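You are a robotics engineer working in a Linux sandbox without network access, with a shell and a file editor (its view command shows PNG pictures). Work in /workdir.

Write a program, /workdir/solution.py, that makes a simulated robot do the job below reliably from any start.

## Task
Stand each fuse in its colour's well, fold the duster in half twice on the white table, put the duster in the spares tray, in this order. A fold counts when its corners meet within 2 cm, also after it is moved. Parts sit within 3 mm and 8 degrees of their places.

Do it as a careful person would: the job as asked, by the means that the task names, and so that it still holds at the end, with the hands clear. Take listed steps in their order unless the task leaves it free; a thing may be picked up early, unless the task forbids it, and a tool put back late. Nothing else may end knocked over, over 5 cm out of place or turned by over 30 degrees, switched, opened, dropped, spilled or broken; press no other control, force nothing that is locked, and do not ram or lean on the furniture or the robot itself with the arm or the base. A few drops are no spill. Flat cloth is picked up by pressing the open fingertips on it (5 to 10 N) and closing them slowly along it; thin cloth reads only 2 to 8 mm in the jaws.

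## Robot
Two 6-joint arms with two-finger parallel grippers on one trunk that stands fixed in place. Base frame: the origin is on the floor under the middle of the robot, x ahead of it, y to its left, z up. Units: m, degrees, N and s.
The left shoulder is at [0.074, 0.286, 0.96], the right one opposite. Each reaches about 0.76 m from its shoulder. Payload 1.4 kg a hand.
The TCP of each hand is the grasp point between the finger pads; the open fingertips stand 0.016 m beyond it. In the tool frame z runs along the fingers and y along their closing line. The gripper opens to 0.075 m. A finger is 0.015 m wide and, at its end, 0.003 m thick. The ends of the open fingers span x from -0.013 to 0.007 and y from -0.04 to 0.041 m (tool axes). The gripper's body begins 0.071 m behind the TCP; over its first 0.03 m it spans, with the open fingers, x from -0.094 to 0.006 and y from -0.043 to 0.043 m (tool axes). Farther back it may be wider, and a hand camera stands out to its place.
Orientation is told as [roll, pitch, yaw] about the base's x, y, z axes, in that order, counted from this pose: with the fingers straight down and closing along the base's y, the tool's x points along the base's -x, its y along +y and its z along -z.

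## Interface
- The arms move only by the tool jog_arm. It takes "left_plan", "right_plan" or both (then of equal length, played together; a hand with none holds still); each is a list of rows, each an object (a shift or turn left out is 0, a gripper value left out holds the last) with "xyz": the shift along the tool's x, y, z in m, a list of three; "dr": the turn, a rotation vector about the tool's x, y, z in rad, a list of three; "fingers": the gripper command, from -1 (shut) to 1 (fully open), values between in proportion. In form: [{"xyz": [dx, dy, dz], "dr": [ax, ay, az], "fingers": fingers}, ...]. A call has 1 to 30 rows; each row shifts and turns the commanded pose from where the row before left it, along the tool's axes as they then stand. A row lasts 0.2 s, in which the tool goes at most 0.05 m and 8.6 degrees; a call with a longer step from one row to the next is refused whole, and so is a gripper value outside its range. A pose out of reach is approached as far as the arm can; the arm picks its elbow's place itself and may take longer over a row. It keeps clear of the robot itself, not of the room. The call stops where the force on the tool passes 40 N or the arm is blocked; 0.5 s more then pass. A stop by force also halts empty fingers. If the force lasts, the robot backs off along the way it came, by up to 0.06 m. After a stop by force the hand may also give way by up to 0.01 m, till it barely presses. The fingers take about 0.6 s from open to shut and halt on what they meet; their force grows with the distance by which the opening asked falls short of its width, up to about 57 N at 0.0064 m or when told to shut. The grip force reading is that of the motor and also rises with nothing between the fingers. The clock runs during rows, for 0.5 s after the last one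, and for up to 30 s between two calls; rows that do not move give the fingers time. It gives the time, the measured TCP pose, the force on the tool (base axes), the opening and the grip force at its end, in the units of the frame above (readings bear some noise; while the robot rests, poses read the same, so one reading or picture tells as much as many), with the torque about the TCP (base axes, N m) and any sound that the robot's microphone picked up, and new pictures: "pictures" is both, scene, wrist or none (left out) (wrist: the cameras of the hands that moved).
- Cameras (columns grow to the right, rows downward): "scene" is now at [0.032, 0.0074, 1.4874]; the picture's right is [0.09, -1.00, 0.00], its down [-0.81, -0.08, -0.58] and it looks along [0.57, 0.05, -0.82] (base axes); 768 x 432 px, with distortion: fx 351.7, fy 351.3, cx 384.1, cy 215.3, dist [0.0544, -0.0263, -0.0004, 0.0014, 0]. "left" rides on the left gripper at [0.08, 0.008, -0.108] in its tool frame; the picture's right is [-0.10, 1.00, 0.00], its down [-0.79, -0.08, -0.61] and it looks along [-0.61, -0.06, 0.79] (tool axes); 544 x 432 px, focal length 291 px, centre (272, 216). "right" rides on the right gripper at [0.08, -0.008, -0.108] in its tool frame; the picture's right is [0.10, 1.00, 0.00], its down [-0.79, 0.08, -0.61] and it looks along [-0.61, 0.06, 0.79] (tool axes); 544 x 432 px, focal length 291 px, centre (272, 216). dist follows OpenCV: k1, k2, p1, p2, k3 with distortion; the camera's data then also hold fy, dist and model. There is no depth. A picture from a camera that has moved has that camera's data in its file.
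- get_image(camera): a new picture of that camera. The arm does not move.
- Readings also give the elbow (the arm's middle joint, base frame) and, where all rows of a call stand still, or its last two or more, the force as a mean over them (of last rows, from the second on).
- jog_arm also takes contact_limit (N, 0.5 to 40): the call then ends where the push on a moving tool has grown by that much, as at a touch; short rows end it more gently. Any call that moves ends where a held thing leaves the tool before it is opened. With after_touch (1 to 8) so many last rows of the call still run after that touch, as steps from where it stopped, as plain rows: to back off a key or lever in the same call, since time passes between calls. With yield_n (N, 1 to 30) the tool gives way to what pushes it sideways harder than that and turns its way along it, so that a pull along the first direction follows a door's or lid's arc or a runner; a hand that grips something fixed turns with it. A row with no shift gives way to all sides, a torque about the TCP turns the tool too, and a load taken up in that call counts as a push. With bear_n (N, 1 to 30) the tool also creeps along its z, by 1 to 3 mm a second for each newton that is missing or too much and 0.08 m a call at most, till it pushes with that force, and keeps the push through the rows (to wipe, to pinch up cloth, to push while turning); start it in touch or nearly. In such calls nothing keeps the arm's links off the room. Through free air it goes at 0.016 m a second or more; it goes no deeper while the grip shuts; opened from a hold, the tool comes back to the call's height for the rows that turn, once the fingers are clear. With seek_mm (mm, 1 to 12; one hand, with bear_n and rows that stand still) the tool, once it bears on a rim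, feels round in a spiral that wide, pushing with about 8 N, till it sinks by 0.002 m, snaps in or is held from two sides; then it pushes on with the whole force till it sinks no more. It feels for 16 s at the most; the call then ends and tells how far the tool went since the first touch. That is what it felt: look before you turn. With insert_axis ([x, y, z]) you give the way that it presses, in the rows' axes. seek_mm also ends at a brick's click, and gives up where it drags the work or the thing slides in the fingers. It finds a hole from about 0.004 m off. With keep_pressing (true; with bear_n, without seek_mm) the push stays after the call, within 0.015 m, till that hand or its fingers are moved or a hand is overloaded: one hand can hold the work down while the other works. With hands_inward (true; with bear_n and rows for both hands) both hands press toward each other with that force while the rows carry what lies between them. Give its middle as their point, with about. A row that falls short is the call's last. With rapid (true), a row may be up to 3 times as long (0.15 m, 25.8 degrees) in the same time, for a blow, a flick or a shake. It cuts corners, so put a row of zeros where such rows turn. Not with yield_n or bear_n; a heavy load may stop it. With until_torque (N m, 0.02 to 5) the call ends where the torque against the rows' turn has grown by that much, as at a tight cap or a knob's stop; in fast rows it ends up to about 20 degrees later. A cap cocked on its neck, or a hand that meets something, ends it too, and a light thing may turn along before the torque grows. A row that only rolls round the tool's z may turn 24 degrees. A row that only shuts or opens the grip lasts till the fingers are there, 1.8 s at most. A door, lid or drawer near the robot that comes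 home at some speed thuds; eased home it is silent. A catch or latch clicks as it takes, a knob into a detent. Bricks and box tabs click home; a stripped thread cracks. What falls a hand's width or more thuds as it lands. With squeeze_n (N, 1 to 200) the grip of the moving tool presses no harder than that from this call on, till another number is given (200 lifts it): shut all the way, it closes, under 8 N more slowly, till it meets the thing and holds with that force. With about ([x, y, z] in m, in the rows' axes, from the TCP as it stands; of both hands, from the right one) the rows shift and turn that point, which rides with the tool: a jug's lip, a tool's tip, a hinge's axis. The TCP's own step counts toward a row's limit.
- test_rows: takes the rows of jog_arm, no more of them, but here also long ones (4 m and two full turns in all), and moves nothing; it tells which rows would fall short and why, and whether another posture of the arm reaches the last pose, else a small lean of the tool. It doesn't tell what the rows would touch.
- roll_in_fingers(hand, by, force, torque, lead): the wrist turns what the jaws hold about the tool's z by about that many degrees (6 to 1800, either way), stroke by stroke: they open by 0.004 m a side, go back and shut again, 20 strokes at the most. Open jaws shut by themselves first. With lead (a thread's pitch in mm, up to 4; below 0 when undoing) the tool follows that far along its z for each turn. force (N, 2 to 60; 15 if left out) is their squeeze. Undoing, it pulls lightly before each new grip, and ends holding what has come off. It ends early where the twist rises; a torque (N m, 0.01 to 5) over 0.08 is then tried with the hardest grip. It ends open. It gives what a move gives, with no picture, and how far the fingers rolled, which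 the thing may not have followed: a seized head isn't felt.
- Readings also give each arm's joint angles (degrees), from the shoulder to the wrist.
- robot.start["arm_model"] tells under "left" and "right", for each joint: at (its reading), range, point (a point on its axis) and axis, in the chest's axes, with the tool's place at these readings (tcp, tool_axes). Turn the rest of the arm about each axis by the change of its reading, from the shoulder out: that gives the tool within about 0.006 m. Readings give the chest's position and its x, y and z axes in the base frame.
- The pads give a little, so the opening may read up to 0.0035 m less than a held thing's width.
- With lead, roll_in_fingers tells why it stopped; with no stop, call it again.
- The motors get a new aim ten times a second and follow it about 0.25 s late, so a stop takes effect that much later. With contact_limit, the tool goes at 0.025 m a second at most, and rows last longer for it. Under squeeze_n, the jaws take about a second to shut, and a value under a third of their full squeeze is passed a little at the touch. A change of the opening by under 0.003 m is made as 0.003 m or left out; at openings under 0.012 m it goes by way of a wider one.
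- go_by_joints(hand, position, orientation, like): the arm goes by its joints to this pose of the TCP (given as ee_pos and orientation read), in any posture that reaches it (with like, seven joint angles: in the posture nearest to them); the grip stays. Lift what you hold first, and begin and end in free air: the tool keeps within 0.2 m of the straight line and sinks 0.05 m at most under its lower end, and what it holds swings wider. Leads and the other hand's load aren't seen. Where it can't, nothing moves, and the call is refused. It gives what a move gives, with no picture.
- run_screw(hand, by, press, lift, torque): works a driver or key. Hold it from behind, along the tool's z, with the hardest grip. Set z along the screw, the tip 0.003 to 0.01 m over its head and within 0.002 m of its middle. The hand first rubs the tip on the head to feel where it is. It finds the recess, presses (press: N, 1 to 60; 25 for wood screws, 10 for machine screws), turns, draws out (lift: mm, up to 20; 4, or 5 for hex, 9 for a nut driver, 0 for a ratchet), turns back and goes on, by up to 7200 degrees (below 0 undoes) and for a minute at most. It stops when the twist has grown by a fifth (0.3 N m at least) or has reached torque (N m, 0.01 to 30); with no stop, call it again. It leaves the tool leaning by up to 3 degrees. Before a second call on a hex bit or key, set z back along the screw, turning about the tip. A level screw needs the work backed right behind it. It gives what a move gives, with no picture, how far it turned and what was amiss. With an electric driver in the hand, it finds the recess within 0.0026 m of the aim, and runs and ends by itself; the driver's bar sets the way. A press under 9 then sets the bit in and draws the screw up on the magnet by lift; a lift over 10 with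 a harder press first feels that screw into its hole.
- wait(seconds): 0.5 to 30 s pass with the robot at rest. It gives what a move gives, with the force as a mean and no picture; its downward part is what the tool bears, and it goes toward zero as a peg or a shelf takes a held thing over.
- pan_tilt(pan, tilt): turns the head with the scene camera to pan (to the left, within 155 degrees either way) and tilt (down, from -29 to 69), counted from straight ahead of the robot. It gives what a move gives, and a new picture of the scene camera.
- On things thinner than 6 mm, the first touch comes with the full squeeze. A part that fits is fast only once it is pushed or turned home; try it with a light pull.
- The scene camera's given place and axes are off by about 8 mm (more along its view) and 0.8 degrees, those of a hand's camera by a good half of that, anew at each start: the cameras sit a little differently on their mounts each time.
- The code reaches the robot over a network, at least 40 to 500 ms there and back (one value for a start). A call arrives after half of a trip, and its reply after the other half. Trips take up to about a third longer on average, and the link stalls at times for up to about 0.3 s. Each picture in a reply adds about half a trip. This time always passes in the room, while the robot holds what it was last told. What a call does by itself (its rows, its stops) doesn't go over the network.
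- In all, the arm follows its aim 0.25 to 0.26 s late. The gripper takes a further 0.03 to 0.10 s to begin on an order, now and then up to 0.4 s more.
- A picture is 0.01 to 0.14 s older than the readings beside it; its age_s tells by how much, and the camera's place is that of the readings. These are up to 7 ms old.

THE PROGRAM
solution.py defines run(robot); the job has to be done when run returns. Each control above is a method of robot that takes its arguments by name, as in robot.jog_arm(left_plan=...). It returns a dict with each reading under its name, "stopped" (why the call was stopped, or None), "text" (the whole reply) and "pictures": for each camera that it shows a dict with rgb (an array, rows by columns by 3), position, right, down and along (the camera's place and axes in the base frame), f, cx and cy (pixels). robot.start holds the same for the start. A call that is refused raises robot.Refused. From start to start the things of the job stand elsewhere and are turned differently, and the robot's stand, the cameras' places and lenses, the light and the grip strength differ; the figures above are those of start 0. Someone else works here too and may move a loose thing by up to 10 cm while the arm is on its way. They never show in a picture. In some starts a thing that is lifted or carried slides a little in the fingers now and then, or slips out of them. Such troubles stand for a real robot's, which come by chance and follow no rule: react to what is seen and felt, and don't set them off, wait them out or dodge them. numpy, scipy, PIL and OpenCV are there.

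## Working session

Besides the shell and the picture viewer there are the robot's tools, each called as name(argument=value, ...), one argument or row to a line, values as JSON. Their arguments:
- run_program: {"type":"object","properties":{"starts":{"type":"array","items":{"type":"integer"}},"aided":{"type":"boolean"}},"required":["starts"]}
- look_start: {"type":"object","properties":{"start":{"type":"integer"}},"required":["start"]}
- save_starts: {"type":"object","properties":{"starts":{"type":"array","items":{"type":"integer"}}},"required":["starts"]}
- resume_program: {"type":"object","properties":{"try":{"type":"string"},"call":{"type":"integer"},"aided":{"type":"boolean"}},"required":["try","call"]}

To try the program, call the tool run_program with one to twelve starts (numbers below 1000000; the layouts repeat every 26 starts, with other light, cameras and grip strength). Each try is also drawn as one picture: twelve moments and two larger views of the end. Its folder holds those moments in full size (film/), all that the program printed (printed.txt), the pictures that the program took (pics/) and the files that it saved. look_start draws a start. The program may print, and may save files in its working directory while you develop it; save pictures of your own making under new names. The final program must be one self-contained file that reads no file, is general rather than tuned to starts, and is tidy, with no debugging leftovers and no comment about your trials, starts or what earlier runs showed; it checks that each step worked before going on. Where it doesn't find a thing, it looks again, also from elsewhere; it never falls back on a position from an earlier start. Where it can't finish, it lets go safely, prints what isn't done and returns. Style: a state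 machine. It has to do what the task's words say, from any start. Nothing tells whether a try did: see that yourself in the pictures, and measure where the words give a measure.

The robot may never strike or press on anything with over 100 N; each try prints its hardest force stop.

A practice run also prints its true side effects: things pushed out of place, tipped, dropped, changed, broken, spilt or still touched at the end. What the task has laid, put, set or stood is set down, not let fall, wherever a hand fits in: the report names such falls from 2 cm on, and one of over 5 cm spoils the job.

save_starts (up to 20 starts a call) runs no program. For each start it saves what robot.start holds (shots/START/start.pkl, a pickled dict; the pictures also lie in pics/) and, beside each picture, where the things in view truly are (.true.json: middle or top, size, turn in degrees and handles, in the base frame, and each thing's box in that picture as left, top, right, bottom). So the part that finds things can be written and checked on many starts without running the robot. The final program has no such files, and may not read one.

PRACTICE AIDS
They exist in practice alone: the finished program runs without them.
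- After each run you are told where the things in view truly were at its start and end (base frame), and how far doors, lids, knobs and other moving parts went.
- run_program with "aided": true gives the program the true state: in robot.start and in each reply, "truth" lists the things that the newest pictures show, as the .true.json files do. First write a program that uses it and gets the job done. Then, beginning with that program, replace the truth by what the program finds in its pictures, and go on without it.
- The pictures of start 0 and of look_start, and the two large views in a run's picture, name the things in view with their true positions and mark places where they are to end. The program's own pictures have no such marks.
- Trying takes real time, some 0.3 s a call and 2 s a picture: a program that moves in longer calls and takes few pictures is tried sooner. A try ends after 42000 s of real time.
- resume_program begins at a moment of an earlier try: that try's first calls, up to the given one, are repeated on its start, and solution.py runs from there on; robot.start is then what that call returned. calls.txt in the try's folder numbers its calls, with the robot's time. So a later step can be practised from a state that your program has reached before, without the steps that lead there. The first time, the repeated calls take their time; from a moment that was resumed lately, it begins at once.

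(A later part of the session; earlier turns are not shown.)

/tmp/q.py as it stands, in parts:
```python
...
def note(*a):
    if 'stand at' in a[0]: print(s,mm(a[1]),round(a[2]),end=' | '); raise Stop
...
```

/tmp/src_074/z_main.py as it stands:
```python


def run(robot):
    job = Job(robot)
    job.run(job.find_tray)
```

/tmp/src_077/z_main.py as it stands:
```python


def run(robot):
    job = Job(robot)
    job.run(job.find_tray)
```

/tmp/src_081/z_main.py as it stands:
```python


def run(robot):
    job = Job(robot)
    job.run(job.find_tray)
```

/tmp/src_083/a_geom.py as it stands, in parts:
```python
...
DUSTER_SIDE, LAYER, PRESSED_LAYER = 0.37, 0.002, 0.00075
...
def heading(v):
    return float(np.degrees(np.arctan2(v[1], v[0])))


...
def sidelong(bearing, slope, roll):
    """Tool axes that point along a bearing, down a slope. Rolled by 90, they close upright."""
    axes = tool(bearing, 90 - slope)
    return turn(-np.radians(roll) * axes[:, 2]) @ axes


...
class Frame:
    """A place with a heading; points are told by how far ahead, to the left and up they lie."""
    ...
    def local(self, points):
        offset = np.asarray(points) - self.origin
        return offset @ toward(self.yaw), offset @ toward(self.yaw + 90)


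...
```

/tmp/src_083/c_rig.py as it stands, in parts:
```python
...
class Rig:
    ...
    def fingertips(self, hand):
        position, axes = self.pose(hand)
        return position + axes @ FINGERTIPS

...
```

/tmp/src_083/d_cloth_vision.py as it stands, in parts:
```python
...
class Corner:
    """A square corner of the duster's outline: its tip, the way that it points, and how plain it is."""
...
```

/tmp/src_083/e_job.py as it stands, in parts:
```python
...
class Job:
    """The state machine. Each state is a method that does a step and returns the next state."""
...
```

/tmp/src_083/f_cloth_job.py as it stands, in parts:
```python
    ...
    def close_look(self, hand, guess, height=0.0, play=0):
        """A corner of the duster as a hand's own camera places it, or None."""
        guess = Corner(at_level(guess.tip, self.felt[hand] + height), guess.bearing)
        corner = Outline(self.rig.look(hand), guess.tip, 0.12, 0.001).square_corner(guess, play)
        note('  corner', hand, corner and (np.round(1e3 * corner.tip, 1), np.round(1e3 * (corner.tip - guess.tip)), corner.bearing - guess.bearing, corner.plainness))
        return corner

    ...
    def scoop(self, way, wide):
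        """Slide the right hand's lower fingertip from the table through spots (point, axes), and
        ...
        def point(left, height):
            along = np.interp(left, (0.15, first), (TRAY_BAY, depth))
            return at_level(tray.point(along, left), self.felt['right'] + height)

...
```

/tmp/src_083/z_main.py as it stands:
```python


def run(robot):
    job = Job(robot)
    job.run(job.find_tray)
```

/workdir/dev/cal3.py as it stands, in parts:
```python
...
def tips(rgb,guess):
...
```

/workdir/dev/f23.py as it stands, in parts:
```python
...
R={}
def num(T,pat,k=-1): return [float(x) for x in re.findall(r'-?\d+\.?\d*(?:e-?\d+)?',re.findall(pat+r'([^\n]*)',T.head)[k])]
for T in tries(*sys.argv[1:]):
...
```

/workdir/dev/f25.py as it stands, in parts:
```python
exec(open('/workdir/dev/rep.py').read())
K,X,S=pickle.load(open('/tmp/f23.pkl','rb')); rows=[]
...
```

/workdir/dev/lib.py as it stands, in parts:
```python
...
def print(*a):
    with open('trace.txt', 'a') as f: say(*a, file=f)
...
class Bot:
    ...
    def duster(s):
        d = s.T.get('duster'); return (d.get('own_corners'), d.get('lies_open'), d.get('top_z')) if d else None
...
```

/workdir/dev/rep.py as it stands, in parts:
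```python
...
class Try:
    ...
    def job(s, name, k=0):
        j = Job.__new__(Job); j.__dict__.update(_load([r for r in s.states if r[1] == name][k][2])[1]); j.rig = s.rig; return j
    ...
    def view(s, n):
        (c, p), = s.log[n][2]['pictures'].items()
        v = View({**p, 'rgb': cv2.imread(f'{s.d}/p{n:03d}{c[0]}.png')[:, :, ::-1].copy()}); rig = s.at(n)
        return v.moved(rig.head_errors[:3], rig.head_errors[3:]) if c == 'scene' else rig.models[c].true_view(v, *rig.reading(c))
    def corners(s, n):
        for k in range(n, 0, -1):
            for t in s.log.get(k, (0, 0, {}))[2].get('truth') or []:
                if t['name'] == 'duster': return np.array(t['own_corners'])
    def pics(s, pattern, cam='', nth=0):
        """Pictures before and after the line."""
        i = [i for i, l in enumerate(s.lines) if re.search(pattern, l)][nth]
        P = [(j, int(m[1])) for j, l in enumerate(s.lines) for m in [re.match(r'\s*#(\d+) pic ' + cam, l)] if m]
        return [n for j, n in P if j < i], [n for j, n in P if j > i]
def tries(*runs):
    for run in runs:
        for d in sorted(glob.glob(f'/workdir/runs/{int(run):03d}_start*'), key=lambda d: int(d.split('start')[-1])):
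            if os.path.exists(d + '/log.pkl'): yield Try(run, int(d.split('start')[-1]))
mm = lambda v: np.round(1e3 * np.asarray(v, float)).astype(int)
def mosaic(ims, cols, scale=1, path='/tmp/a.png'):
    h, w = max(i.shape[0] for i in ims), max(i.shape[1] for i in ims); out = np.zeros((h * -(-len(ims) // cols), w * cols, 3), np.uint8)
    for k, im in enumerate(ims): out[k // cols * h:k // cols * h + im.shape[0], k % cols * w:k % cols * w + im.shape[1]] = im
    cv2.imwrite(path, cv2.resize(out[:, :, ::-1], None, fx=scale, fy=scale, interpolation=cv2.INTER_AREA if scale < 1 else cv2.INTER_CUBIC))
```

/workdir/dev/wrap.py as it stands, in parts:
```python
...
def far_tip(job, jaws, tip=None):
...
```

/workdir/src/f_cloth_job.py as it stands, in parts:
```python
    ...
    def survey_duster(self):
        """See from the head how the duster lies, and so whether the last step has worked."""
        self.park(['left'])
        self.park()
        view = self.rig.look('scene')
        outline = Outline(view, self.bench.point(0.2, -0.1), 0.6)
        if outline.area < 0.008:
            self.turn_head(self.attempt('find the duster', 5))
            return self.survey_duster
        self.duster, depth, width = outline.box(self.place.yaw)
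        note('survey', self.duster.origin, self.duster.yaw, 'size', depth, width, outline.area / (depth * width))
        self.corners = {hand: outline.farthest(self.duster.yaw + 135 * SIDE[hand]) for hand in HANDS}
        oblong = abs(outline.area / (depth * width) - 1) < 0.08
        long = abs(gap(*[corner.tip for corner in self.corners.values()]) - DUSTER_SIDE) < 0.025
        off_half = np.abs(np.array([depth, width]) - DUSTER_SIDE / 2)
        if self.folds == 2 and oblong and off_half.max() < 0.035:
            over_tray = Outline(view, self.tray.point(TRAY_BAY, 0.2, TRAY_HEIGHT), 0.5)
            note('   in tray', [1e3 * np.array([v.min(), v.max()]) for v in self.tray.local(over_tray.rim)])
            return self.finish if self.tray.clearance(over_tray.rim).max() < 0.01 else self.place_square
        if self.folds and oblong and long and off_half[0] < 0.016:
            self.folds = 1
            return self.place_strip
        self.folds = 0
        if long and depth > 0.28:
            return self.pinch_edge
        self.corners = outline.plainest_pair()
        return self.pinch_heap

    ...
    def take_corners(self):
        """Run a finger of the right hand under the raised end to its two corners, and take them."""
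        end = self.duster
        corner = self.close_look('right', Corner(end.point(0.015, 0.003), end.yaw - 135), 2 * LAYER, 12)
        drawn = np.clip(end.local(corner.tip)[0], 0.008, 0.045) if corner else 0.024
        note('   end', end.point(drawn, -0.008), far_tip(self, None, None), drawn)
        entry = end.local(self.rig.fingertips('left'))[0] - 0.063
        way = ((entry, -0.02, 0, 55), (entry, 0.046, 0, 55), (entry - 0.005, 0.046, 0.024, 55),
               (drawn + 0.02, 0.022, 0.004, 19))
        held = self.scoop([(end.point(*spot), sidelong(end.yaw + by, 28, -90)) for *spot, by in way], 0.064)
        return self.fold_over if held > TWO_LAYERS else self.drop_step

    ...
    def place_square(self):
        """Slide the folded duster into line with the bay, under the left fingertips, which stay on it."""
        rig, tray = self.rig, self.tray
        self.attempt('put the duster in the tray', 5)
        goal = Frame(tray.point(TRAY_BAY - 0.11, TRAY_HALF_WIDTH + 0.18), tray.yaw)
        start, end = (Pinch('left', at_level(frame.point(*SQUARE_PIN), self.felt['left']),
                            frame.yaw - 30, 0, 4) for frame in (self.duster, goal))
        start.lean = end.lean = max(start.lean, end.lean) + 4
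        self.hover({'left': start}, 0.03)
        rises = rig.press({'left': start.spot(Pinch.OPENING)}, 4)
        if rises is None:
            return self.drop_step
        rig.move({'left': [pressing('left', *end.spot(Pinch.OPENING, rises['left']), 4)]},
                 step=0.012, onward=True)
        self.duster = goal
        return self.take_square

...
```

View /tmp/a.png

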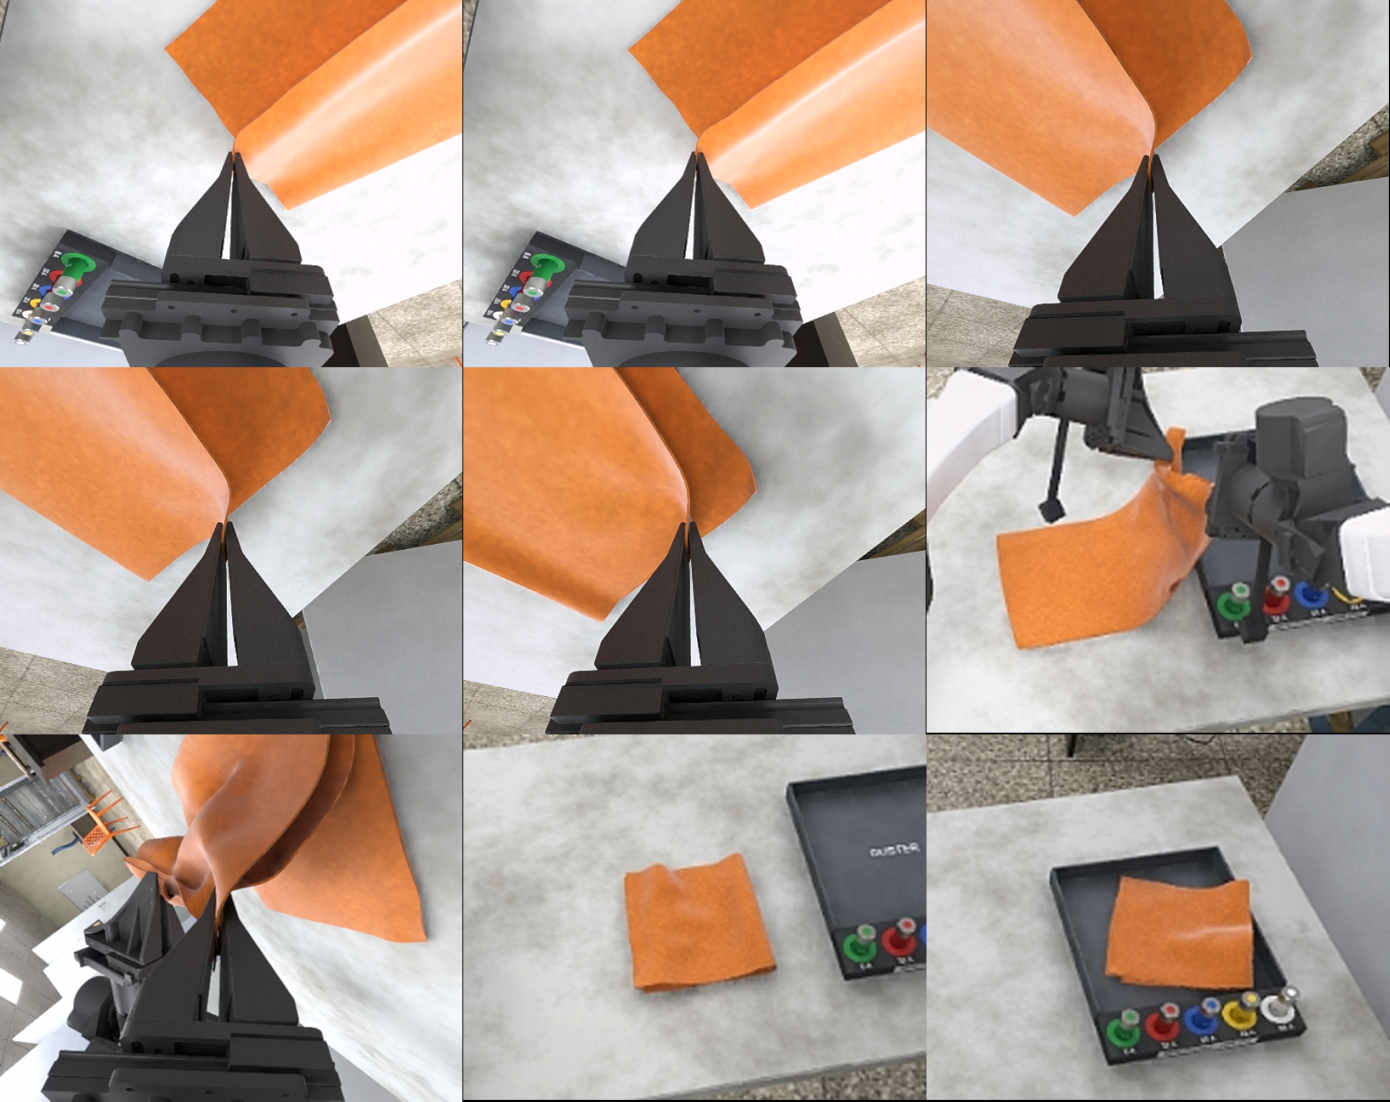

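```bash
cd /workdir && cat > dev/f26.py <<'E'
exec(open('/workdir/dev/rep.py').read())
R={}
def num(T,pat,k=-1): return [float(x) for x in re.findall(r'-?\d+\.?\d*(?:e-?\d+)?',re.findall(pat+r'([^\n]*)',T.trace)[k])]
for T in tries(*sys.argv[1:]):
  try:
    call=lambda name: int([r for r in T.states if r[1]==name][0][0])
    j=T.job('place_square'); yaw=j.tray.yaw
    C=[T.corners(call('place_square')),T.corners(call('take_square')+3),T.corners(max(T.log))]
    off=lambda c: 1e3*np.array(Frame((c[0]+c[3])/2,yaw).local((c[1]+c[2])/2))
    sp=lambda e: 1e3*max(np.linalg.norm(a-b) for a in e for b in e)
    sl=1e3*np.array(Frame(C[0][3],yaw).local(C[1][3])); it=num(T,'in tray')
    R[T.start]=dict(d0=off(C[0])[0],l0=off(C[0])[1],dd1=(off(C[1])-off(C[0]))[0],dl1=(off(C[1])-off(C[0]))[1],dd2=(off(C[2])-off(C[1]))[0],dl2=(off(C[2])-off(C[1]))[1],sd=sl[0],sl=sl[1],syaw=j.duster.yaw-yaw,by=num(T,'   by')[0],rot=num(T,'   last')[-1],s0=sp(C[0]),s2=sp(C[2]),n=it[0],f=it[1],r=it[2],l=it[3],grip=num(T,r'closed \{right[^\n]*rel tips')[0])
  except Exception as e: print(T.start,repr(e))
K=list(next(iter(R.values()))); X=np.array([[r[k] for k in K] for r in R.values()]); pickle.dump((K,X,list(R)),open('/tmp/f26.pkl','wb'))
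print('     ',*K)
for i in np.argsort(X[:,K.index('sl')]): print(list(R)[i],*[int(round(x)) for x in X[i]])
print(dict(zip(K,zip(X.mean(0).round(1).tolist(),X.std(0).round(1).tolist()))))
E
python dev/f26.py 80 81 82 83; grep -n "TRAY_" src/a_geom.py; sed -n '/^class Tray/,/^$^$/p' src/a_geom.py | head -40
```

```text
1202 IndexError('list index out of range')
1231 IndexError('list index out of range')
      d0 l0 dd1 dl1 dd2 dl2 sd sl syaw by rot s0 s2 n f r l grip
1191 11 -11 -2 -1 0 8 -13 7 10 60 5 17 14 51 243 -103 91 -55
1227 6 -5 -1 0 5 -13 -5 10 13 55 1 29 37 42 251 -108 104 -48
1253 23 0 -1 -2 5 -2 -5 14 8 55 -3 33 40 38 262 -113 99 -25
1257 8 6 0 -1 -3 1 -39 18 4 55 2 14 10 56 252 -105 88 -53
1137 10 -13 0 4 1 4 2 20 2 45 -7 19 12 38 258 -114 104 -69
1061 7 3 0 -1 -2 1 -25 20 13 60 4 12 9 47 246 -104 98 -50
1233 -10 -8 0 0 -3 3 4 21 1 40 -13 14 15 35 253 -126 105 -71
1167 -6 -12 -1 1 -5 6 88 23 8 35 -7 20 17 32 253 -115 102 -64
1063 -4 -5 0 0 -1 3 60 24 7 35 -6 13 11 40 254 -118 103 -59
1098 -3 -1 0 2 8 -1 -20 24 9 60 4 27 8 51 244 -96 99 -54
1254 4 5 1 0 -2 -1 -26 25 8 60 3 11 9 50 248 -108 91 -52
1075 7 -8 0 0 2 8 -27 26 6 55 2 24 10 52 246 -99 98 -59
1150 4 2 0 -1 -2 3 -15 28 10 60 6 7 8 47 241 -97 98 -53
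1103 -2 -1 0 0 -2 2 -1 29 1 40 -11 7 10 35 256 -115 106 -76
1197 2 -4 -1 0 -3 1 5 30 5 45 -7 11 11 37 254 -115 104 -68
1071 -1 -26 -5 1 -1 3 4 30 13 55 -2 33 31 52 241 -113 95 -57
1251 9 -5 -1 -2 0 5 6 34 9 60 5 13 10 46 240 -101 92 -51
1067 1 -16 -3 2 6 14 10 34 6 45 -10 22 8 33 262 -116 100 -65
1207 -10 -11 0 0 -6 5 8 36 2 40 -12 16 18 30 255 -132 101 -72
1161 -5 -3 0 0 -3 3 -1 37 -2 40 -13 11 10 31 256 -114 108 -72
1080 2 -13 0 -1 0 1 -9 42 -2 50 -6 17 17 41 247 -113 100 -61
1249 6 1 -1 -1 -1 1 9 46 9 45 -8 10 8 42 261 -112 104 -58
1225 9 0 2 3 -1 1 15 46 11 60 2 11 11 49 246 -94 97 -46
1259 12 -9 0 0 -1 0 -3 47 4 40 -10 23 17 39 255 -104 109 -58
1095 8 3 1 -2 -1 3 6 48 8 60 -4 15 12 46 243 -99 97 -50
1200 -11 -17 0 0 2 13 -24 55 -1 50 -5 22 15 42 256 -117 94 -75
1210 2 -5 -1 0 -5 1 -10 63 1 50 -5 9 13 43 248 -105 99 -64
1122 9 -7 0 0 -3 -14 -12 66 4 50 -11 15 25 37 259 -119 109 -71
1252 5 -3 -1 0 -1 2 -15 67 3 50 -4 9 5 45 252 -102 101 -72
1159 0 2 -1 0 1 0 -25 85 -2 45 -8 7 6 38 251 -115 103 -73
1234 -3 -5 0 1 -3 0 -1 86 8 60 5 14 14 49 235 -97 99 -57
1258 6 0 1 0 -2 1 -26 86 -1 45 -7 10 9 44 255 -111 105 -69
1170 1 -2 0 0 0 2 51 88 3 40 -12 13 11 35 261 -117 104 -58
1248 6 10 1 6 8 1 54 90 1 40 -15 19 27 33 250 -141 102 -49
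1240 4 -7 0 5 0 8 -32 91 -4 55 0 16 11 54 254 -104 92 -65
1110 7 -4 0 0 -3 3 -12 94 4 55 0 11 10 51 248 -108 89 -58
1144 -1 3 1 0 3 -4 58 98 3 40 -26 16 12 28 263 -117 118 -45
1255 6 -7 0 1 -2 3 -21 99 -3 50 -5 14 13 43 255 -100 103 -70
1130 3 -2 0 0 -1 2 -20 102 1 60 0 10 9 52 245 -101 90 -48
1146 4 9 0 0 4 1 50 109 -1 35 -21 16 18 33 247 -126 99 -54
1230 -15 -4 -1 1 -1 -2 3 116 4 55 -5 20 19 42 249 -109 98 -95
1151 -16 -12 0 0 -3 6 -9 118 0 50 -3 22 22 47 250 -107 100 -77
1250 11 5 0 -1 -4 -4 68 119 3 35 -17 16 11 28 263 -134 98 -47
1126 0 1 1 0 0 0 -17 123 -4 55 -3 7 5 50 243 -99 98 -84
1166 3 -4 1 0 -2 1 -2 123 -2 45 -11 8 6 39 249 -117 99 -70
1256 9 -18 1 10 -4 9 -42 131 -2 55 -3 42 15 48 253 -102 92 -66
{'d0': (2.6, 7.3), 'l0': (-4.3, 7.3), 'dd1': (-0.2, 1.1), 'dl1': (0.5, 2.0), 'dd2': (-0.5, 3.2), 'dl2': (1.9, 4.9), 'sd': (0.9, 29.1), 'sl': (59.3, 37.2), 'syaw': (3.9, 4.7), 'by': (49.5, 8.2), 'rot': (-5.2, 7.0), 's0': (16.1, 7.5), 's2': (14.0, 7.6), 'n': (42.3, 7.4), 'f': (251.1, 6.6), 'r': (-110.5, 10.2), 'l': (99.7, 5.8), 'grip': (-61.2, 12.1)}
38:TRAY_FRONT, TRAY_BACK, TRAY_HALF_WIDTH, TRAY_HEIGHT = -0.033, 0.287, 0.128, 0.03  # from the wells
39:TRAY_BAY = 0.158                              # from the wells to the middle of the duster's bay
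264:        return WELL_TOP if self.clearance(point) < 0 and self.local(point)[0] < -TRAY_FRONT else 0
269:        return np.maximum(np.maximum(TRAY_FRONT - depth, depth - TRAY_BACK),
270:                          np.abs(left) - TRAY_HALF_WIDTH)
class Tray(Frame):
    """The spares tray, placed by its middle well; heights count from the table."""

    def __init__(self, origin, yaw, order):
        super().__init__(origin, yaw)
        self.order, self.table = list(order), self.origin[2] - WELL_TOP

    def point(self, depth, left, height=0.0):
        return super().point(depth, left, height - WELL_TOP)

    def well(self, colour):
        return self.point(0, WELL_PITCH * (2 - self.order.index(colour)), WELL_TOP)

    def over_table(self, point, margin=0.0):
        depth, left = self.local(point)
        return min(depth - TABLE_FRONT, TABLE_BACK - depth, left - TABLE_RIGHT, TABLE_LEFT - left) > margin

    def ground(self, point):
        """The height that a thing rests at there: on the block with the wells, or on the table."""
        return WELL_TOP if self.clearance(point) < 0 and self.local(point)[0] < -TRAY_FRONT else 0

    def clearance(self, points):
        """How far points lie outside the tray's outline (below zero: inside)."""
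        depth, left = self.local(points)
        return np.maximum(np.maximum(TRAY_FRONT - depth, depth - TRAY_BACK),
                          np.abs(left) - TRAY_HALF_WIDTH)
```

```bash
cd /workdir && cat > dev/f27.py <<'E'
exec(open('/workdir/dev/rep.py').read())
def num(T,pat,k=-1): return [float(x) for x in re.findall(r'-?\d+\.?\d*(?:e-?\d+)?',re.findall(pat+r'([^\n]*)',T.trace)[k])]
rows=[]
for T in tries(*sys.argv[1:]):
  try:
    call=lambda name: int([r for r in T.states if r[1]==name][0][0])
    yaw=T.job('place_square').tray.yaw; c=T.corners(call('take_square')+3); F=Frame(c[3],yaw)
    sp=lambda e: int(round(1e3*max(np.linalg.norm(a-b) for a in e for b in e)))
    g=re.findall(r'closed \{right[^\n]*rel tips([^\n]*)',T.trace[:T.trace.index('fold_over')])[-1]
    rows.append((sp(c),T.start,sp(T.corners(call('place_square'))),sp(T.corners(max(T.log))),*[str(mm([*F.local(c[k]),c[k][2]-c[3][2]]).tolist()).replace(',','') for k in range(3)],'grip',g,'landed',re.findall('landed rel tips([^\n]*)',T.trace)[-1]))
  except Exception as e: print(T.start,repr(e))
print('slid start landed tray | c0 c1 c2 from c3')
for r in sorted(rows): print(*r)
E
python dev/f27.py 81 82 83; grep -n "def in_tool" -A6 dev/wrap.py
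```

```text
1202 IndexError('list index out of range')
1231 IndexError('list index out of range')
slid start landed tray | c0 c1 c2 from c3
7 1150 7 8 [-3 2 2] [4 4 3] [2 1 4] grip  [[-20 -34 12] [-23 -37 11]] landed  [[-17 4 17] [-16 11 21]]
7 1159 7 6 [-5 3 2] [-3 6 2] [-4 0 6] grip  [[-10 -30 11] [-15 -35 12]] landed  [[-9 10 20] [-8 16 24]]
8 1166 8 6 [-3 1 1] [3 -4 3] [2 -3 5] grip  [[-9 -24 13] [-12 -29 13]] landed  [[-10 18 25] [-9 26 28]]
8 1210 9 13 [-6 2 2] [-1 -4 3] [-3 -4 5] grip  [[-16 -27 9] [-20 -31 8]] landed  [[-16 11 20] [-13 17 23]]
8 1252 9 5 [-5 1 1] [1 -4 3] [2 -1 5] grip  [[-23 -22 9] [-26 -26 8]] landed  [[-22 15 18] [-20 25 23]]
9 1197 11 11 [-5 4 2] [-1 -2 3] [-1 -2 9] grip  [[-33 -22 11] [-36 -28 10]] landed  [[-29 18 21] [-27 25 24]]
10 1161 11 10 [3 3 1] [-2 -1 2] [-4 -2 6] grip  [[-18 -12 15] [-22 -17 15]] landed  [[-20 32 26] [-19 39 30]]
10 1249 10 8 [4 3 2] [8 0 4] [7 2 6] grip  [[-23 -21 16] [-22 -27 15]] landed  [[-23 14 26] [-19 26 29]]
10 1258 10 9 [5 3 2] [9 2 4] [9 1 5] grip  [[-18 -16 19] [-20 -23 19]] landed  [[-18 18 30] [-16 27 34]]
11 1254 11 9 [-5 1 2] [5 8 2] [1 4 7] grip  [[-20 -31 9] [-24 -30 9]] landed  [[-17 4 15] [-17 8 19]]
12 1061 12 9 [0 2 4] [9 7 4] [5 -1 7] grip  [[-11 -23 3] [-18 -27 4]] landed  [[-10 21 9] [-13 28 15]]
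13 1063 13 11 [6 4 3] [-3 -6 4] [1 2 13] grip  [[-22 -3 23] [-19 -16 21]] landed  [[-22 16 32] [-16 33 37]]
13 1170 13 11 [4 2 4] [3 1 6] [1 -3 12] grip  [[-10 -24 20] [-12 -31 20]] landed  [[-11 14 30] [-7 23 33]]
13 1225 11 11 [-1 0 2] [11 3 1] [9 3 4] grip  [[-27 -22 14] [-32 -29 15]] landed  [[-24 14 21] [-22 23 26]]
14 1233 14 15 [-3 4 2] [-12 -5 0] [-10 -8 5] grip  [[-18 -16 16] [-24 -19 18]] landed  [[-18 19 28] [-21 21 33]]
14 1234 14 14 [3 10 3] [-2 1 3] [-2 0 12] grip  [[-17 -24 12] [-18 -29 10]] landed  [[-16 9 25] [-14 15 28]]
14 1240 16 11 [-1 5 2] [7 -2 3] [0 2 14] grip  [[-12 -37 4] [-23 -40 7]] landed  [[-6 15 11] [-11 22 20]]
14 1251 13 10 [-2 1 2] [9 -7 3] [6 -5 5] grip  [[-29 -10 6] [-34 -16 9]] landed  [[-27 12 13] [-29 21 20]]
14 1255 14 13 [-3 0 2] [5 -5 3] [2 -8 11] grip  [[-10 -20 4] [-16 -23 5]] landed  [[-11 24 16] [-12 30 22]]
14 1257 14 10 [-1 1 2] [10 10 0] [6 2 6] grip  [[-14 -21 7] [-20 -26 9]] landed  [[-11 17 16] [-12 25 21]]
15 1250 16 11 [3 -4 4] [14 3 3] [11 0 9] grip  [[4 -33 23] [-1 -37 23]] landed  [[0 23 35] [-0 29 39]]
16 1144 16 12 [6 5 3] [4 8 4] [2 4 15] grip  [[-8 -28 13] [-11 -34 13]] landed  [[-9 20 24] [-7 29 29]]
16 1146 16 18 [4 0 2] [9 13 0] [4 5 6] grip  [[4 -27 13] [-2 -34 15]] landed  [[2 20 26] [0 29 32]]
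16 1207 16 18 [-2 0 1] [-11 -10 0] [-10 -11 3] grip  [[-21 -15 19] [-23 -19 18]] landed  [[-23 33 31] [-21 40 34]]
17 1191 17 14 [-3 -1 6] [7 -12 5] [6 -11 11] grip  [[-25 -3 5] [-29 -7 6]] landed  [[-25 25 11] [-24 31 15]]
20 1167 20 17 [2 4 3] [-8 -13 4] [-6 -6 10] grip  [[-22 -1 27] [-21 -10 26]] landed  [[-23 20 38] [-18 35 43]]
21 1151 22 22 [3 -2 2] [-14 -12 5] [-15 -13 6] grip  [[-13 -23 15] [-18 -30 16]] landed  [[-12 23 32] [-13 30 37]]
21 1230 20 19 [5 9 4] [-14 1 0] [-12 3 2] grip  [[-35 -16 19] [-36 -24 17]] landed  [[-36 13 31] [-32 22 35]]
22 1200 22 15 [-1 3 3] [-7 -16 2] [-15 -15 4] grip  [[-21 -25 7] [-34 -30 11]] landed  [[-19 21 18] [-26 27 27]]
22 1259 23 17 [-2 6 3] [13 1 4] [8 -13 7] grip  [[-18 -9 5] [-29 11 4]] landed  [[-21 25 19] [-27 6 21]]
23 1248 19 27 [-3 -3 1] [8 17 0] [5 13 9] grip  [[1 -34 20] [-4 -39 20]] landed  [[-2 22 31] [-2 29 36]]
28 1227 29 37 [-21 -16 0] [-6 -7 11] [-5 -20 19] grip  [[-30 -17 16] [-29 -15 13]] landed  [[-25 1 22] [-23 -2 22]]
30 1256 42 15 [-4 1 2] [12 4 3] [5 -20 20] grip  [[-7 -21 -3] [-22 -14 2]] landed  [[-9 10 6] [-22 10 16]]
33 1253 33 40 [2 3 -1] [32 -1 -6] [14 0 -4] grip  [[15 -43 4] [-9 -40 13]] landed  [[17 11 9] [-4 12 22]]
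15:def in_tool(job):
16-    if 'duster' not in TRUTH: return ''
17-    c = np.array(TRUTH['duster']['own_corners']); b = job.place.yaw; M = np.array([toward(b), toward(b + 90), UP])
18-    return 'rel tips ' + _fmt(np.round(1e3 * (c[1:3] - job.rig.fingertips('right')) @ M.T))
19-def far_tip(job, jaws, tip=None):
20-    b = job.place.yaw; M = np.array([toward(b), toward(b + 90), UP])
21-    if tip is None:
```

```bash
cd /workdir && cat > /tmp/v.py <<'E'
exec(open('/workdir/dev/rep.py').read())
ims=[]
for s in (1256,1259,1248,1257):
    T=Try(83,s); a=T.pics('   end ','right',0); ims+= [T.view(n).rgb for n in a[0][-1:]+a[1][:4]]
    print(s, re.findall(r'   end [^\n]*|closed \{left: \([^)]*\)\}',T.trace))
mosaic(ims,5,0.62)
E
python /tmp/v.py;  for s in 1256 1259; do sed -n '/take_corners/,/fold_over/p' runs/083_start$s/trace.txt | grep "TRUTH\|slid" | cut -c1-150 | sed 's/ 2-3.*//; s/0-3 [^]]*]//'; echo; done
```

```text
1256 ['closed {left: (11.5, 10, [-2 -11 -0])}', '   end [0.4134 0.1216 0.7459] seen-true [-2 3 7] 0.02541']
1259 ['closed {left: (8.7, 10, [-3 -12 -0])}', '   end [0.404 0.0752 0.7427] seen-true [-7 -8 4] 0.0237']
1248 ['closed {left: (6.7, 12, [-2 -11 -0])}', '   end [0.4101 0.0754 0.7309] seen-true [-22 7 -8] 0.02721']
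1257 ['closed {left: (5.4, 12, [0 -13 -0])}', '   end [0.4063 0.0817 0.7437] seen-true [3 5 -5] 0.01974']
TRUTH [[297 461 29] [436 130 7] [422 121 1] [297 462 11]] top 53 |  1-2 [16 5 6]
TRUTH [[297 461 29] [437 130 7] [423 121 1] [297 462 11]] top 53 |  1-2 [16 5 6]
   slid [8 -8 -1] seen-true [3 12 7] true-tip [-73 -48 -9]
TRUTH [[297 461 29] [427 131 22] [420 121 9] [297 462 11]] top 53 |  1-2 [9 8 13]
   slid [-3 -2 -10] seen-true [9 5 -1] true-tip [-61 -54 -17]
TRUTH [[297 461 29] [421 135 35] [398 141 24] [297 462 11]] top 53 |  1-2 [21 -12 11]
   slid [-1 0 -1] seen-true [22 -11 -16] true-tip [-29 -8 10]
TRUTH [[297 461 29] [429 137 26] [412 139 31] [297 462 11]] top 52 |  1-2 [16 -6 -5]

TRUTH [[290 439 6] [418 93 8] [414 87 1] [294 434 1]] top 47 |  1-2 [5 5 7]
TRUTH [[290 439 6] [418 95 6] [415 89 1] [294 434 1]] top 48 |  1-2 [4 5 5]
TRUTH [[290 439 6] [418 96 6] [415 90 1] [294 434 1]] top 48 |  1-2 [4 5 5]
   slid [6 -6 0] seen-true [-8 -7 4] true-tip [-61 -35 -7]
TRUTH [[290 439 6] [413 104 15] [413 99 1] [294 434 1]] top 48 |  1-2 [1 5 14]
   slid [-1 1 -4] seen-true [-7 -7 4] true-tip [-50 -35 -26]
TRUTH [[290 439 6] [410 96 29] [391 109 19] [294 434 1]] top 48 |  1-2 [15 -17 10]
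   slid [2 1 2] seen-true [18 -21 -14] true-tip [-26 5 6]
TRUTH [[290 439 6] [407 100 33] [391 117 32] [294 434 1]] top 46 |  1-2 [11 -21 1]
```

View /tmp/a.png

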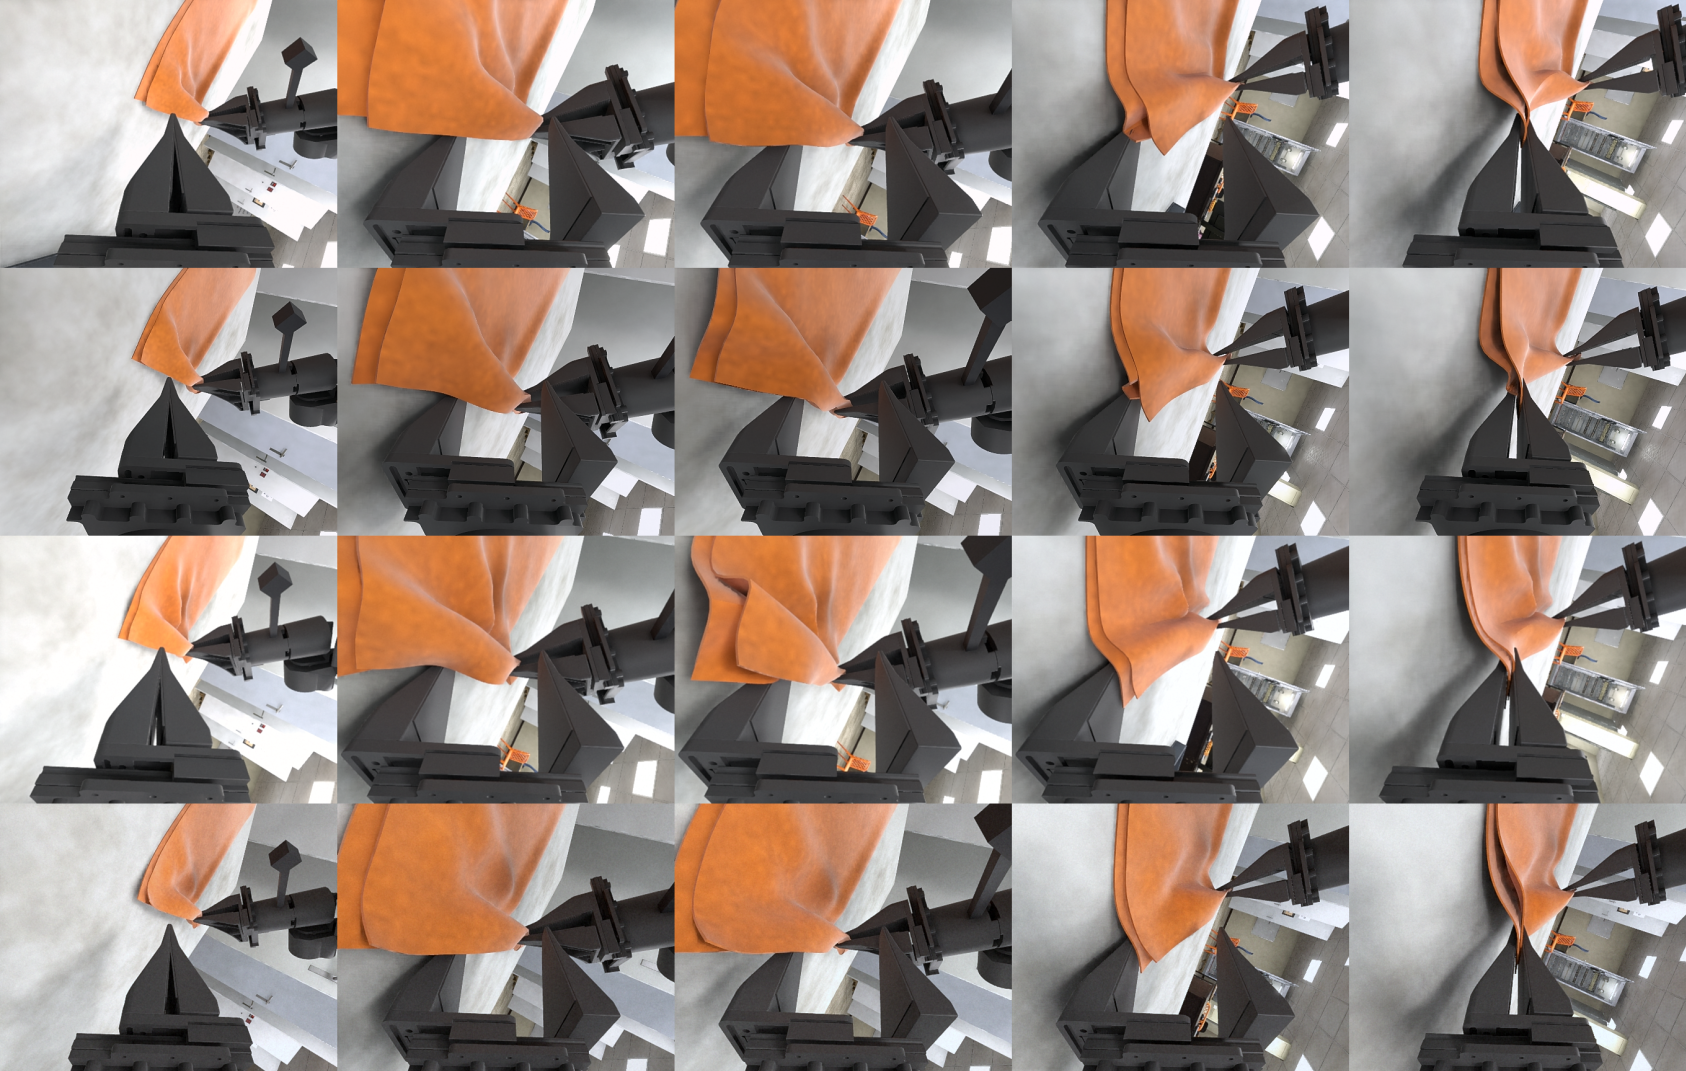

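```bash
cd /workdir && cat > dev/f28.py <<'E'
exec(open('/workdir/dev/rep.py').read())
rows=[]
N=lambda s:[float(x) for x in re.findall(r'-?\d+\.?\d*(?:e-?\d+)?',s)]
for T in tries(*sys.argv[1:]):
  for k,m in enumerate(re.finditer(r'closed \{left: \(([\d.]+)[^\n]*\n(?:(?!closed).*\n)*?.*take_corners\n(?:(?!closed).*\n)*?.*   end ([^\n]*)\n(?:(?!closed).*\n)*?.*closed \{right: \(([\d.]+)[^\n]*rel tips([^\n]*)',T.trace)):
    g=np.reshape(N(m[4]),(2,3)); n=int([r for r in T.states if r[1]=='raise_end'][k][0]); c=T.corners(n); yaw=heading(c[3]-c[2])-90
    n=int([r for r in T.states if r[1]=='take_corners'][k][0]); c1=T.corners(n+1)
    rows.append([T.start,float(m[3]),float(m[1]),*(g[0]-g[1]),*g.mean(0),*mm(Frame(c[2],yaw).local(c[1])),*mm(Frame(c1[2],yaw).local(c1[1])),1e3*N(m[2])[-1]])
X=np.array(rows); X=X[np.argsort(-np.linalg.norm(X[:,3:5]-[3,5],axis=1))]
print(len(X),'start jawR jawL c1-c2 | mean | d12 l12 | raised d12 l12 | drawn')
for r in X[:22]: print(int(r[0]),*r[1:3],'|',*r[3:].round().astype(int))
print(np.unique(X[22:,1],return_counts=True)); print(X[22:].mean(0).round(1),X[22:].std(0).round(1))
E
python dev/f28.py 75 76 77 80 81 82 83
```

```text
85 start jawR jawL c1-c2 | mean | d12 l12 | raised d12 l12 | drawn
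1259 2.7 4.6 | 11 -20 1 -24 1 4 11 2 5 5 24
1071 2.5 2.3 | 10 -18 1 -23 -18 18 2 6 8 5 19
1253 2.5 1.9 | 24 -3 -9 3 -42 8 23 1 28 4 16
1202 2.2 2.9 | -4 -14 18 -34 -19 13 4 -4 -1 -7 45
915 2.6 2.4 | 8 -14 -2 -15 -28 20 5 7 3 8 23
869 2.6 2.2 | 10 -12 0 -15 -5 18 2 8 4 5 23
1256 2.6 2.6 | 15 -7 -5 -14 -18 0 13 2 16 4 25
896 2.6 2.3 | -12 10 7 -8 -28 14 -16 5 -15 7 24
918 2.8 3.2 | 6 -9 -1 -21 -16 6 5 5 5 5 18
1200 2.5 2.8 | 13 5 -4 -28 -28 9 9 5 8 11 29
1063 2.4 2.1 | -3 13 2 -20 -10 22 -4 15 -6 13 23
1249 2.0 2.7 | -2 12 33 -23 -25 0 -1 11 3 11 20
970 2.6 2.3 | 11 3 -3 -22 -26 10 3 2 11 9 19
1240 2.6 2.4 | 11 3 -3 -18 -38 6 12 1 7 7 20
1227 2.5 2.4 | -1 -2 3 -30 -16 14 -6 -5 2 -5 16
893 2.6 2.6 | 8 0 -1 -19 -22 10 9 1 10 2 17
1110 2.4 2.2 | 10 4 -4 -10 -42 5 13 3 9 7 23
1095 2.6 2.9 | -1 10 1 -28 -23 16 -3 13 -1 12 22
1075 2.6 2.3 | 5 -1 -1 -14 -20 10 4 7 3 5 21
1254 2.6 2.4 | 4 -1 0 -22 -30 9 2 3 4 3 17
1080 2.5 2.5 | 7 1 -1 -10 -38 8 6 2 8 4 16
1167 2.8 2.5 | -1 9 1 -22 -6 26 0 16 -3 15 23
(array([1.8, 2.4, 2.5, 2.6, 2.7, 2.8, 2.9, 3. ]), array([ 1,  8, 13, 29,  7,  2,  2,  1]))
[1053.3    2.6    2.5    3.5    4.9    0.1  -19.7  -25.8   11.8    3.1    5.7    4.8    7.1   21.2] [145.1   0.2   0.7   1.9   1.8   2.7   8.8   7.7   4.7   2.9   3.1   2.3   2.8   5.2]
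```

```bash
cd /workdir && cat dev/wrap.py | sed -n 1,200p
```

```text
# ---- development wrapper
import pickle, base64, time, zlib, traceback
np.set_printoptions(precision=4, suppress=True, linewidth=200)
def _fmt(a):
    if isinstance(a, (float, np.floating)): return '%.4g' % a
    if isinstance(a, np.ndarray): return '[' + ' '.join(_fmt(x) if a.ndim > 1 else '%g' % round(float(x), 4) for x in a) + ']'
    if isinstance(a, dict): return '{' + ', '.join(f'{k}: {_fmt(v)}' for k, v in a.items()) + '}'
    if isinstance(a, (list, tuple)): return '(' + ', '.join(_fmt(v) for v in a) + ')'
    return str(a)
def note(*a):
    with open('trace.txt', 'a') as f: f.write(' '.join(_fmt(x) for x in a) + '\n')
TRUTH = {}
def in_tool(job):
    if 'duster' not in TRUTH: return ''
    c = np.array(TRUTH['duster']['own_corners']); b = job.place.yaw; M = np.array([toward(b), toward(b + 90), UP])
    return 'rel tips ' + _fmt(np.round(1e3 * (c[1:3] - job.rig.fingertips('right')) @ M.T))
def far_tip(job, jaws, tip=None):
    b = job.place.yaw; M = np.array([toward(b), toward(b + 90), UP])
    if tip is None:
        v = job.rig.look('right')
        if job.folds == 2: return ''
        tip = Outline(v, at_level(job.place.point(0.02, 0.02), job.felt['right'] + LAYER), 0.1, 0.001).farthest(b - 135).tip
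    if 'duster' not in TRUTH: return ''
    c = np.array(TRUTH['duster']['own_corners'])[2]; low = job.rig.fingertips('right') - job.rig.pose('right')[1][:, 1] * (job.rig.opening('right') + 0.0046) / 2
    return 'seen-true ' + _fmt(np.round(1e3 * M @ (tip - c))) + (' true-tip ' + _fmt(np.round(1e3 * M @ (c - low))) if jaws else '')
LAST = [None]
def truth_note(b):
    if LAST[0] == TRUTH['duster']['own_corners']: return
    LAST[0] = TRUTH['duster']['own_corners']
    t = TRUTH['duster']; c = np.array(t['own_corners']); M = np.array([toward(b), toward(b + 90), UP])
    rel = lambda i, j: np.round(1e3 * M @ (c[i] - c[j])).astype(int)
    note('TRUTH', np.round(1e3 * (c - [0, 0, 0.74])).astype(int), 'top', round(1e3 * (t.get('top_z') - 0.74)), '| 0-3', rel(0, 3), '1-2', rel(1, 2), '2-3', rel(2, 3), 'spread', round(1e3 * max(np.linalg.norm(a - b) for a in c for b in c)))
def peek(job, cams):
    for c in cams: job.rig.look(c)
    return ''
class Spy:
    def __init__(s, robot, n=0):
        s._r, s.n, s.start, s.Refused, s.log, s.rig = robot, n, robot.start, robot.Refused, {}, None
        for t in robot.start.get('truth') or []: TRUTH[t['name']] = t
    def __getattr__(s, name):
        def call(**kw):
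            s.n += 1
            r = getattr(s._r, name)(**kw)
            for c, p in (r.get('pictures') or {}).items(): cv2.imwrite(f'p{s.n:03d}{c[0]}.png', p['rgb'][:, :, ::-1]); note(f'  #{s.n} pic {c}')
            for t in r.get('truth') or []:
                TRUTH[t['name']] = t
                if t['name'] == 'duster' and s.job.place: truth_note(s.job.place.yaw if s.job.folds else s.job.bench.yaw)
            s.log[s.n] = (name, kw, {k: ({c: {a: b for a, b in p.items() if a != 'rgb'} for c, p in v.items()} if k == 'pictures' else v) for k, v in r.items()})
            extra = [l[:170] for l in r['text'].split('\n') if l and not any(l.startswith(k) for k in ('clock', 'left_', 'right_', 'chest', 'head', 'left joints', 'right joints'))]
            if name == 'jog_arm' and extra: note(f'  #{s.n} !', *extra)
            return r
        return call
def run(robot):
    call, blob = RESUME[min(RESUME, key=lambda t: abs(t - robot.start['clock']))] if RESUME else (0, '')
    spy = Spy(robot, call); job = spy.job = Job(spy); state = 'find_tray'
    if 'TABLE' in globals():
        import os, re
        m = re.search(r'start(\d+)', os.getcwd()); v = TABLE[int(m[1]) // 26 % len(TABLE) if m else int(os.environ.get('V', 0))]; globals().update(v); note('variant', v)
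    if RESUME:
        state, saved, rig = _load(blob)
        job.__dict__.update(saved); job.rig.__dict__.update(rig)
    state = START_STATE or state
    def traced(f):
        def g():
            note(f"#{spy.n} t={job.rig.reply['clock']:.0f} {f.__name__}")
            with open('states.txt', 'a') as out: out.write(f'{spy.n} {f.__name__} ' + _dump((f.__name__, {k: v for k, v in job.__dict__.items() if k != 'rig' and not callable(v)}, {k: v for k, v in job.rig.__dict__.items() if k not in ('robot', 'reply')})) + f" {job.rig.reply['clock']}\n")
            if f.__name__ == STOP_STATE: return None
            nxt = f()
            return nxt and traced(nxt)
        return g
    try: job.run(traced(getattr(job, state)))
    except Exception as e: note(traceback.format_exc()); print('CRASH', repr(e)[:200])
    finally: pickle.dump(spy.log, open('log.pkl', 'wb'))
import io
class _P(pickle.Pickler):
    def persistent_id(s, o):
        return o.__name__ if isinstance(o, type) and globals().get(o.__name__) is o and o.__module__ == Job.__module__ else None
    def reducer_override(s, o):
        return NotImplemented
class _U(pickle.Unpickler):
    def persistent_load(s, name): return globals()[name]
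def _dump(x):
    b = io.BytesIO(); _P(b, 2).dump(x); return base64.b64encode(zlib.compress(b.getvalue())).decode()
def _load(text): return _U(io.BytesIO(zlib.decompress(base64.b64decode(text)))).load()
```

```bash
cd /workdir && cat > dev/s1.py <<'E'
def take_corners(self):
    end = self.duster
    corner = self.close_look('right', Corner(end.point(0.015, 0.003), end.yaw - 135), 2 * LAYER, 12)
    drawn = np.clip(end.local(corner.tip)[0], 0.008, 0.045) if corner else 0.024
    note('   end', end.point(drawn, -0.008), far_tip(self, None, None), drawn)
    entry = end.local(self.rig.fingertips('left'))[0] - 0.063
    way = ((entry, -0.02, 0, 55), (entry, 0.046, 0, 55), *np.linspace((entry - 0.005, 0.046, 0.024, 55), (drawn + .02, 0.022, 0.004, 19), 7))
    held = self.scoop([(end.point(*spot), sidelong(end.yaw + by, 28, -90)) for *spot, by in way], 0.064)
Job.take_corners = take_corners
E
python dev/build.py extra=s1 resume=083_start1259:take_corners,083_start1256:take_corners,080_start1071:take_corners
```

```text
resume runs/083_start1259 call 198 take_corners
resume runs/083_start1256 call 194 take_corners
resume runs/080_start1071 call 103 take_corners
2060 lines
```

resume_program(
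  try="083_start1259",
  call=198,
  aided=true,
)

```text
start 1259: the program ran to its end; ended at 398 s after 28 calls; force stops 0; side effects: kit cloth is still touched; picture: runs/084_start1259/film.png
truly, at the start (base frame, m): green spare fuse middle [0.34, -0.308, 0.769], turned -90.0 degrees; red spare fuse middle [0.375, -0.114, 0.769], turned -90.0 degrees; blue spare fuse middle [0.396, -0.472, 0.769], turned -76.0 degrees; yellow spare fuse middle [0.33, -0.229, 0.769], turned -88.0 degrees; white spare fuse middle [0.348, -0.383, 0.769], turned -77.0 degrees; duster middle [0.446, 0.207, 0.762], its own corners [[0.376, 0.285, 0.741], [0.373, 0.155, 0.768], [0.44, 0.104, 0.741], [0.538, 0.338, 0.741]], 29% lying open; white table top [0.529, 0.009, 0.74], turned -76.0 degrees; spares tray top [0.597, -0.283, 0.744], turned -76.0 degrees; spares tray middle [0.567, -0.291, 0.755], turned -76.0 degrees
truly, at the end (base frame, m): green spare fuse middle [0.419, -0.222, 0.773], turned -90.0 degrees; red spare fuse middle [0.431, -0.271, 0.773], turned -89.0 degrees; yellow spare fuse middle [0.456, -0.37, 0.773], turned -88.0 degrees; white spare fuse middle [0.468, -0.42, 0.773], turned -77.0 degrees; duster middle [0.424, 0.291, 0.745], its own corners [[0.29, 0.439, 0.746], [0.408, 0.1, 0.778], [0.391, 0.118, 0.771], [0.294, 0.434, 0.741]], 47% lying open; white table top [0.529, 0.009, 0.74], turned -76.0 degrees; spares tray top [0.597, -0.283, 0.744], turned -76.0 degrees; spares tray middle [0.567, -0.291, 0.755], turned -76.0 degrees
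Not done: fold the duster twice; put the duster in the tray
```

resume_program(
  try="083_start1256",
  call=194,
  aided=true,
)

```text
start 1256: the program ran to its end; ended at 395 s after 28 calls; force stops 0; side effects: kit cloth is still touched; picture: runs/085_start1256/film.png
truly, at the start (base frame, m): green spare fuse middle [0.317, -0.218, 0.769], turned -60.0 degrees; red spare fuse middle [0.285, -0.092, 0.769], turned -85.0 degrees; blue spare fuse middle [0.364, -0.336, 0.769], turned -61.0 degrees; yellow spare fuse middle [0.292, -0.139, 0.769], turned -83.0 degrees; white spare fuse middle [0.337, -0.283, 0.769], turned -91.0 degrees; duster middle [0.402, 0.316, 0.762], its own corners [[0.329, 0.391, 0.741], [0.331, 0.261, 0.768], [0.4, 0.212, 0.741], [0.488, 0.45, 0.741]], 29% lying open; white table top [0.493, 0.121, 0.74], turned -74.0 degrees; spares tray top [0.575, -0.167, 0.744], turned -74.0 degrees; spares tray middle [0.545, -0.176, 0.755], turned -74.0 degrees
truly, at the end (base frame, m): green spare fuse middle [0.394, -0.115, 0.773], turned -60.0 degrees; red spare fuse middle [0.409, -0.164, 0.773], turned -136.0 degrees; blue spare fuse middle [0.423, -0.211, 0.773], turned -61.0 degrees; yellow spare fuse middle [0.437, -0.261, 0.773], turned -73.0 degrees; white spare fuse middle [0.452, -0.311, 0.773], turned -91.0 degrees; duster middle [0.428, 0.326, 0.746], its own corners [[0.297, 0.461, 0.768], [0.427, 0.136, 0.758], [0.41, 0.139, 0.764], [0.297, 0.462, 0.751]], 46% lying open; white table top [0.493, 0.121, 0.74], turned -74.0 degrees; spares tray middle [0.545, -0.176, 0.755], turned -74.0 degrees
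Not done: fold the duster twice; put the duster in the tray
```

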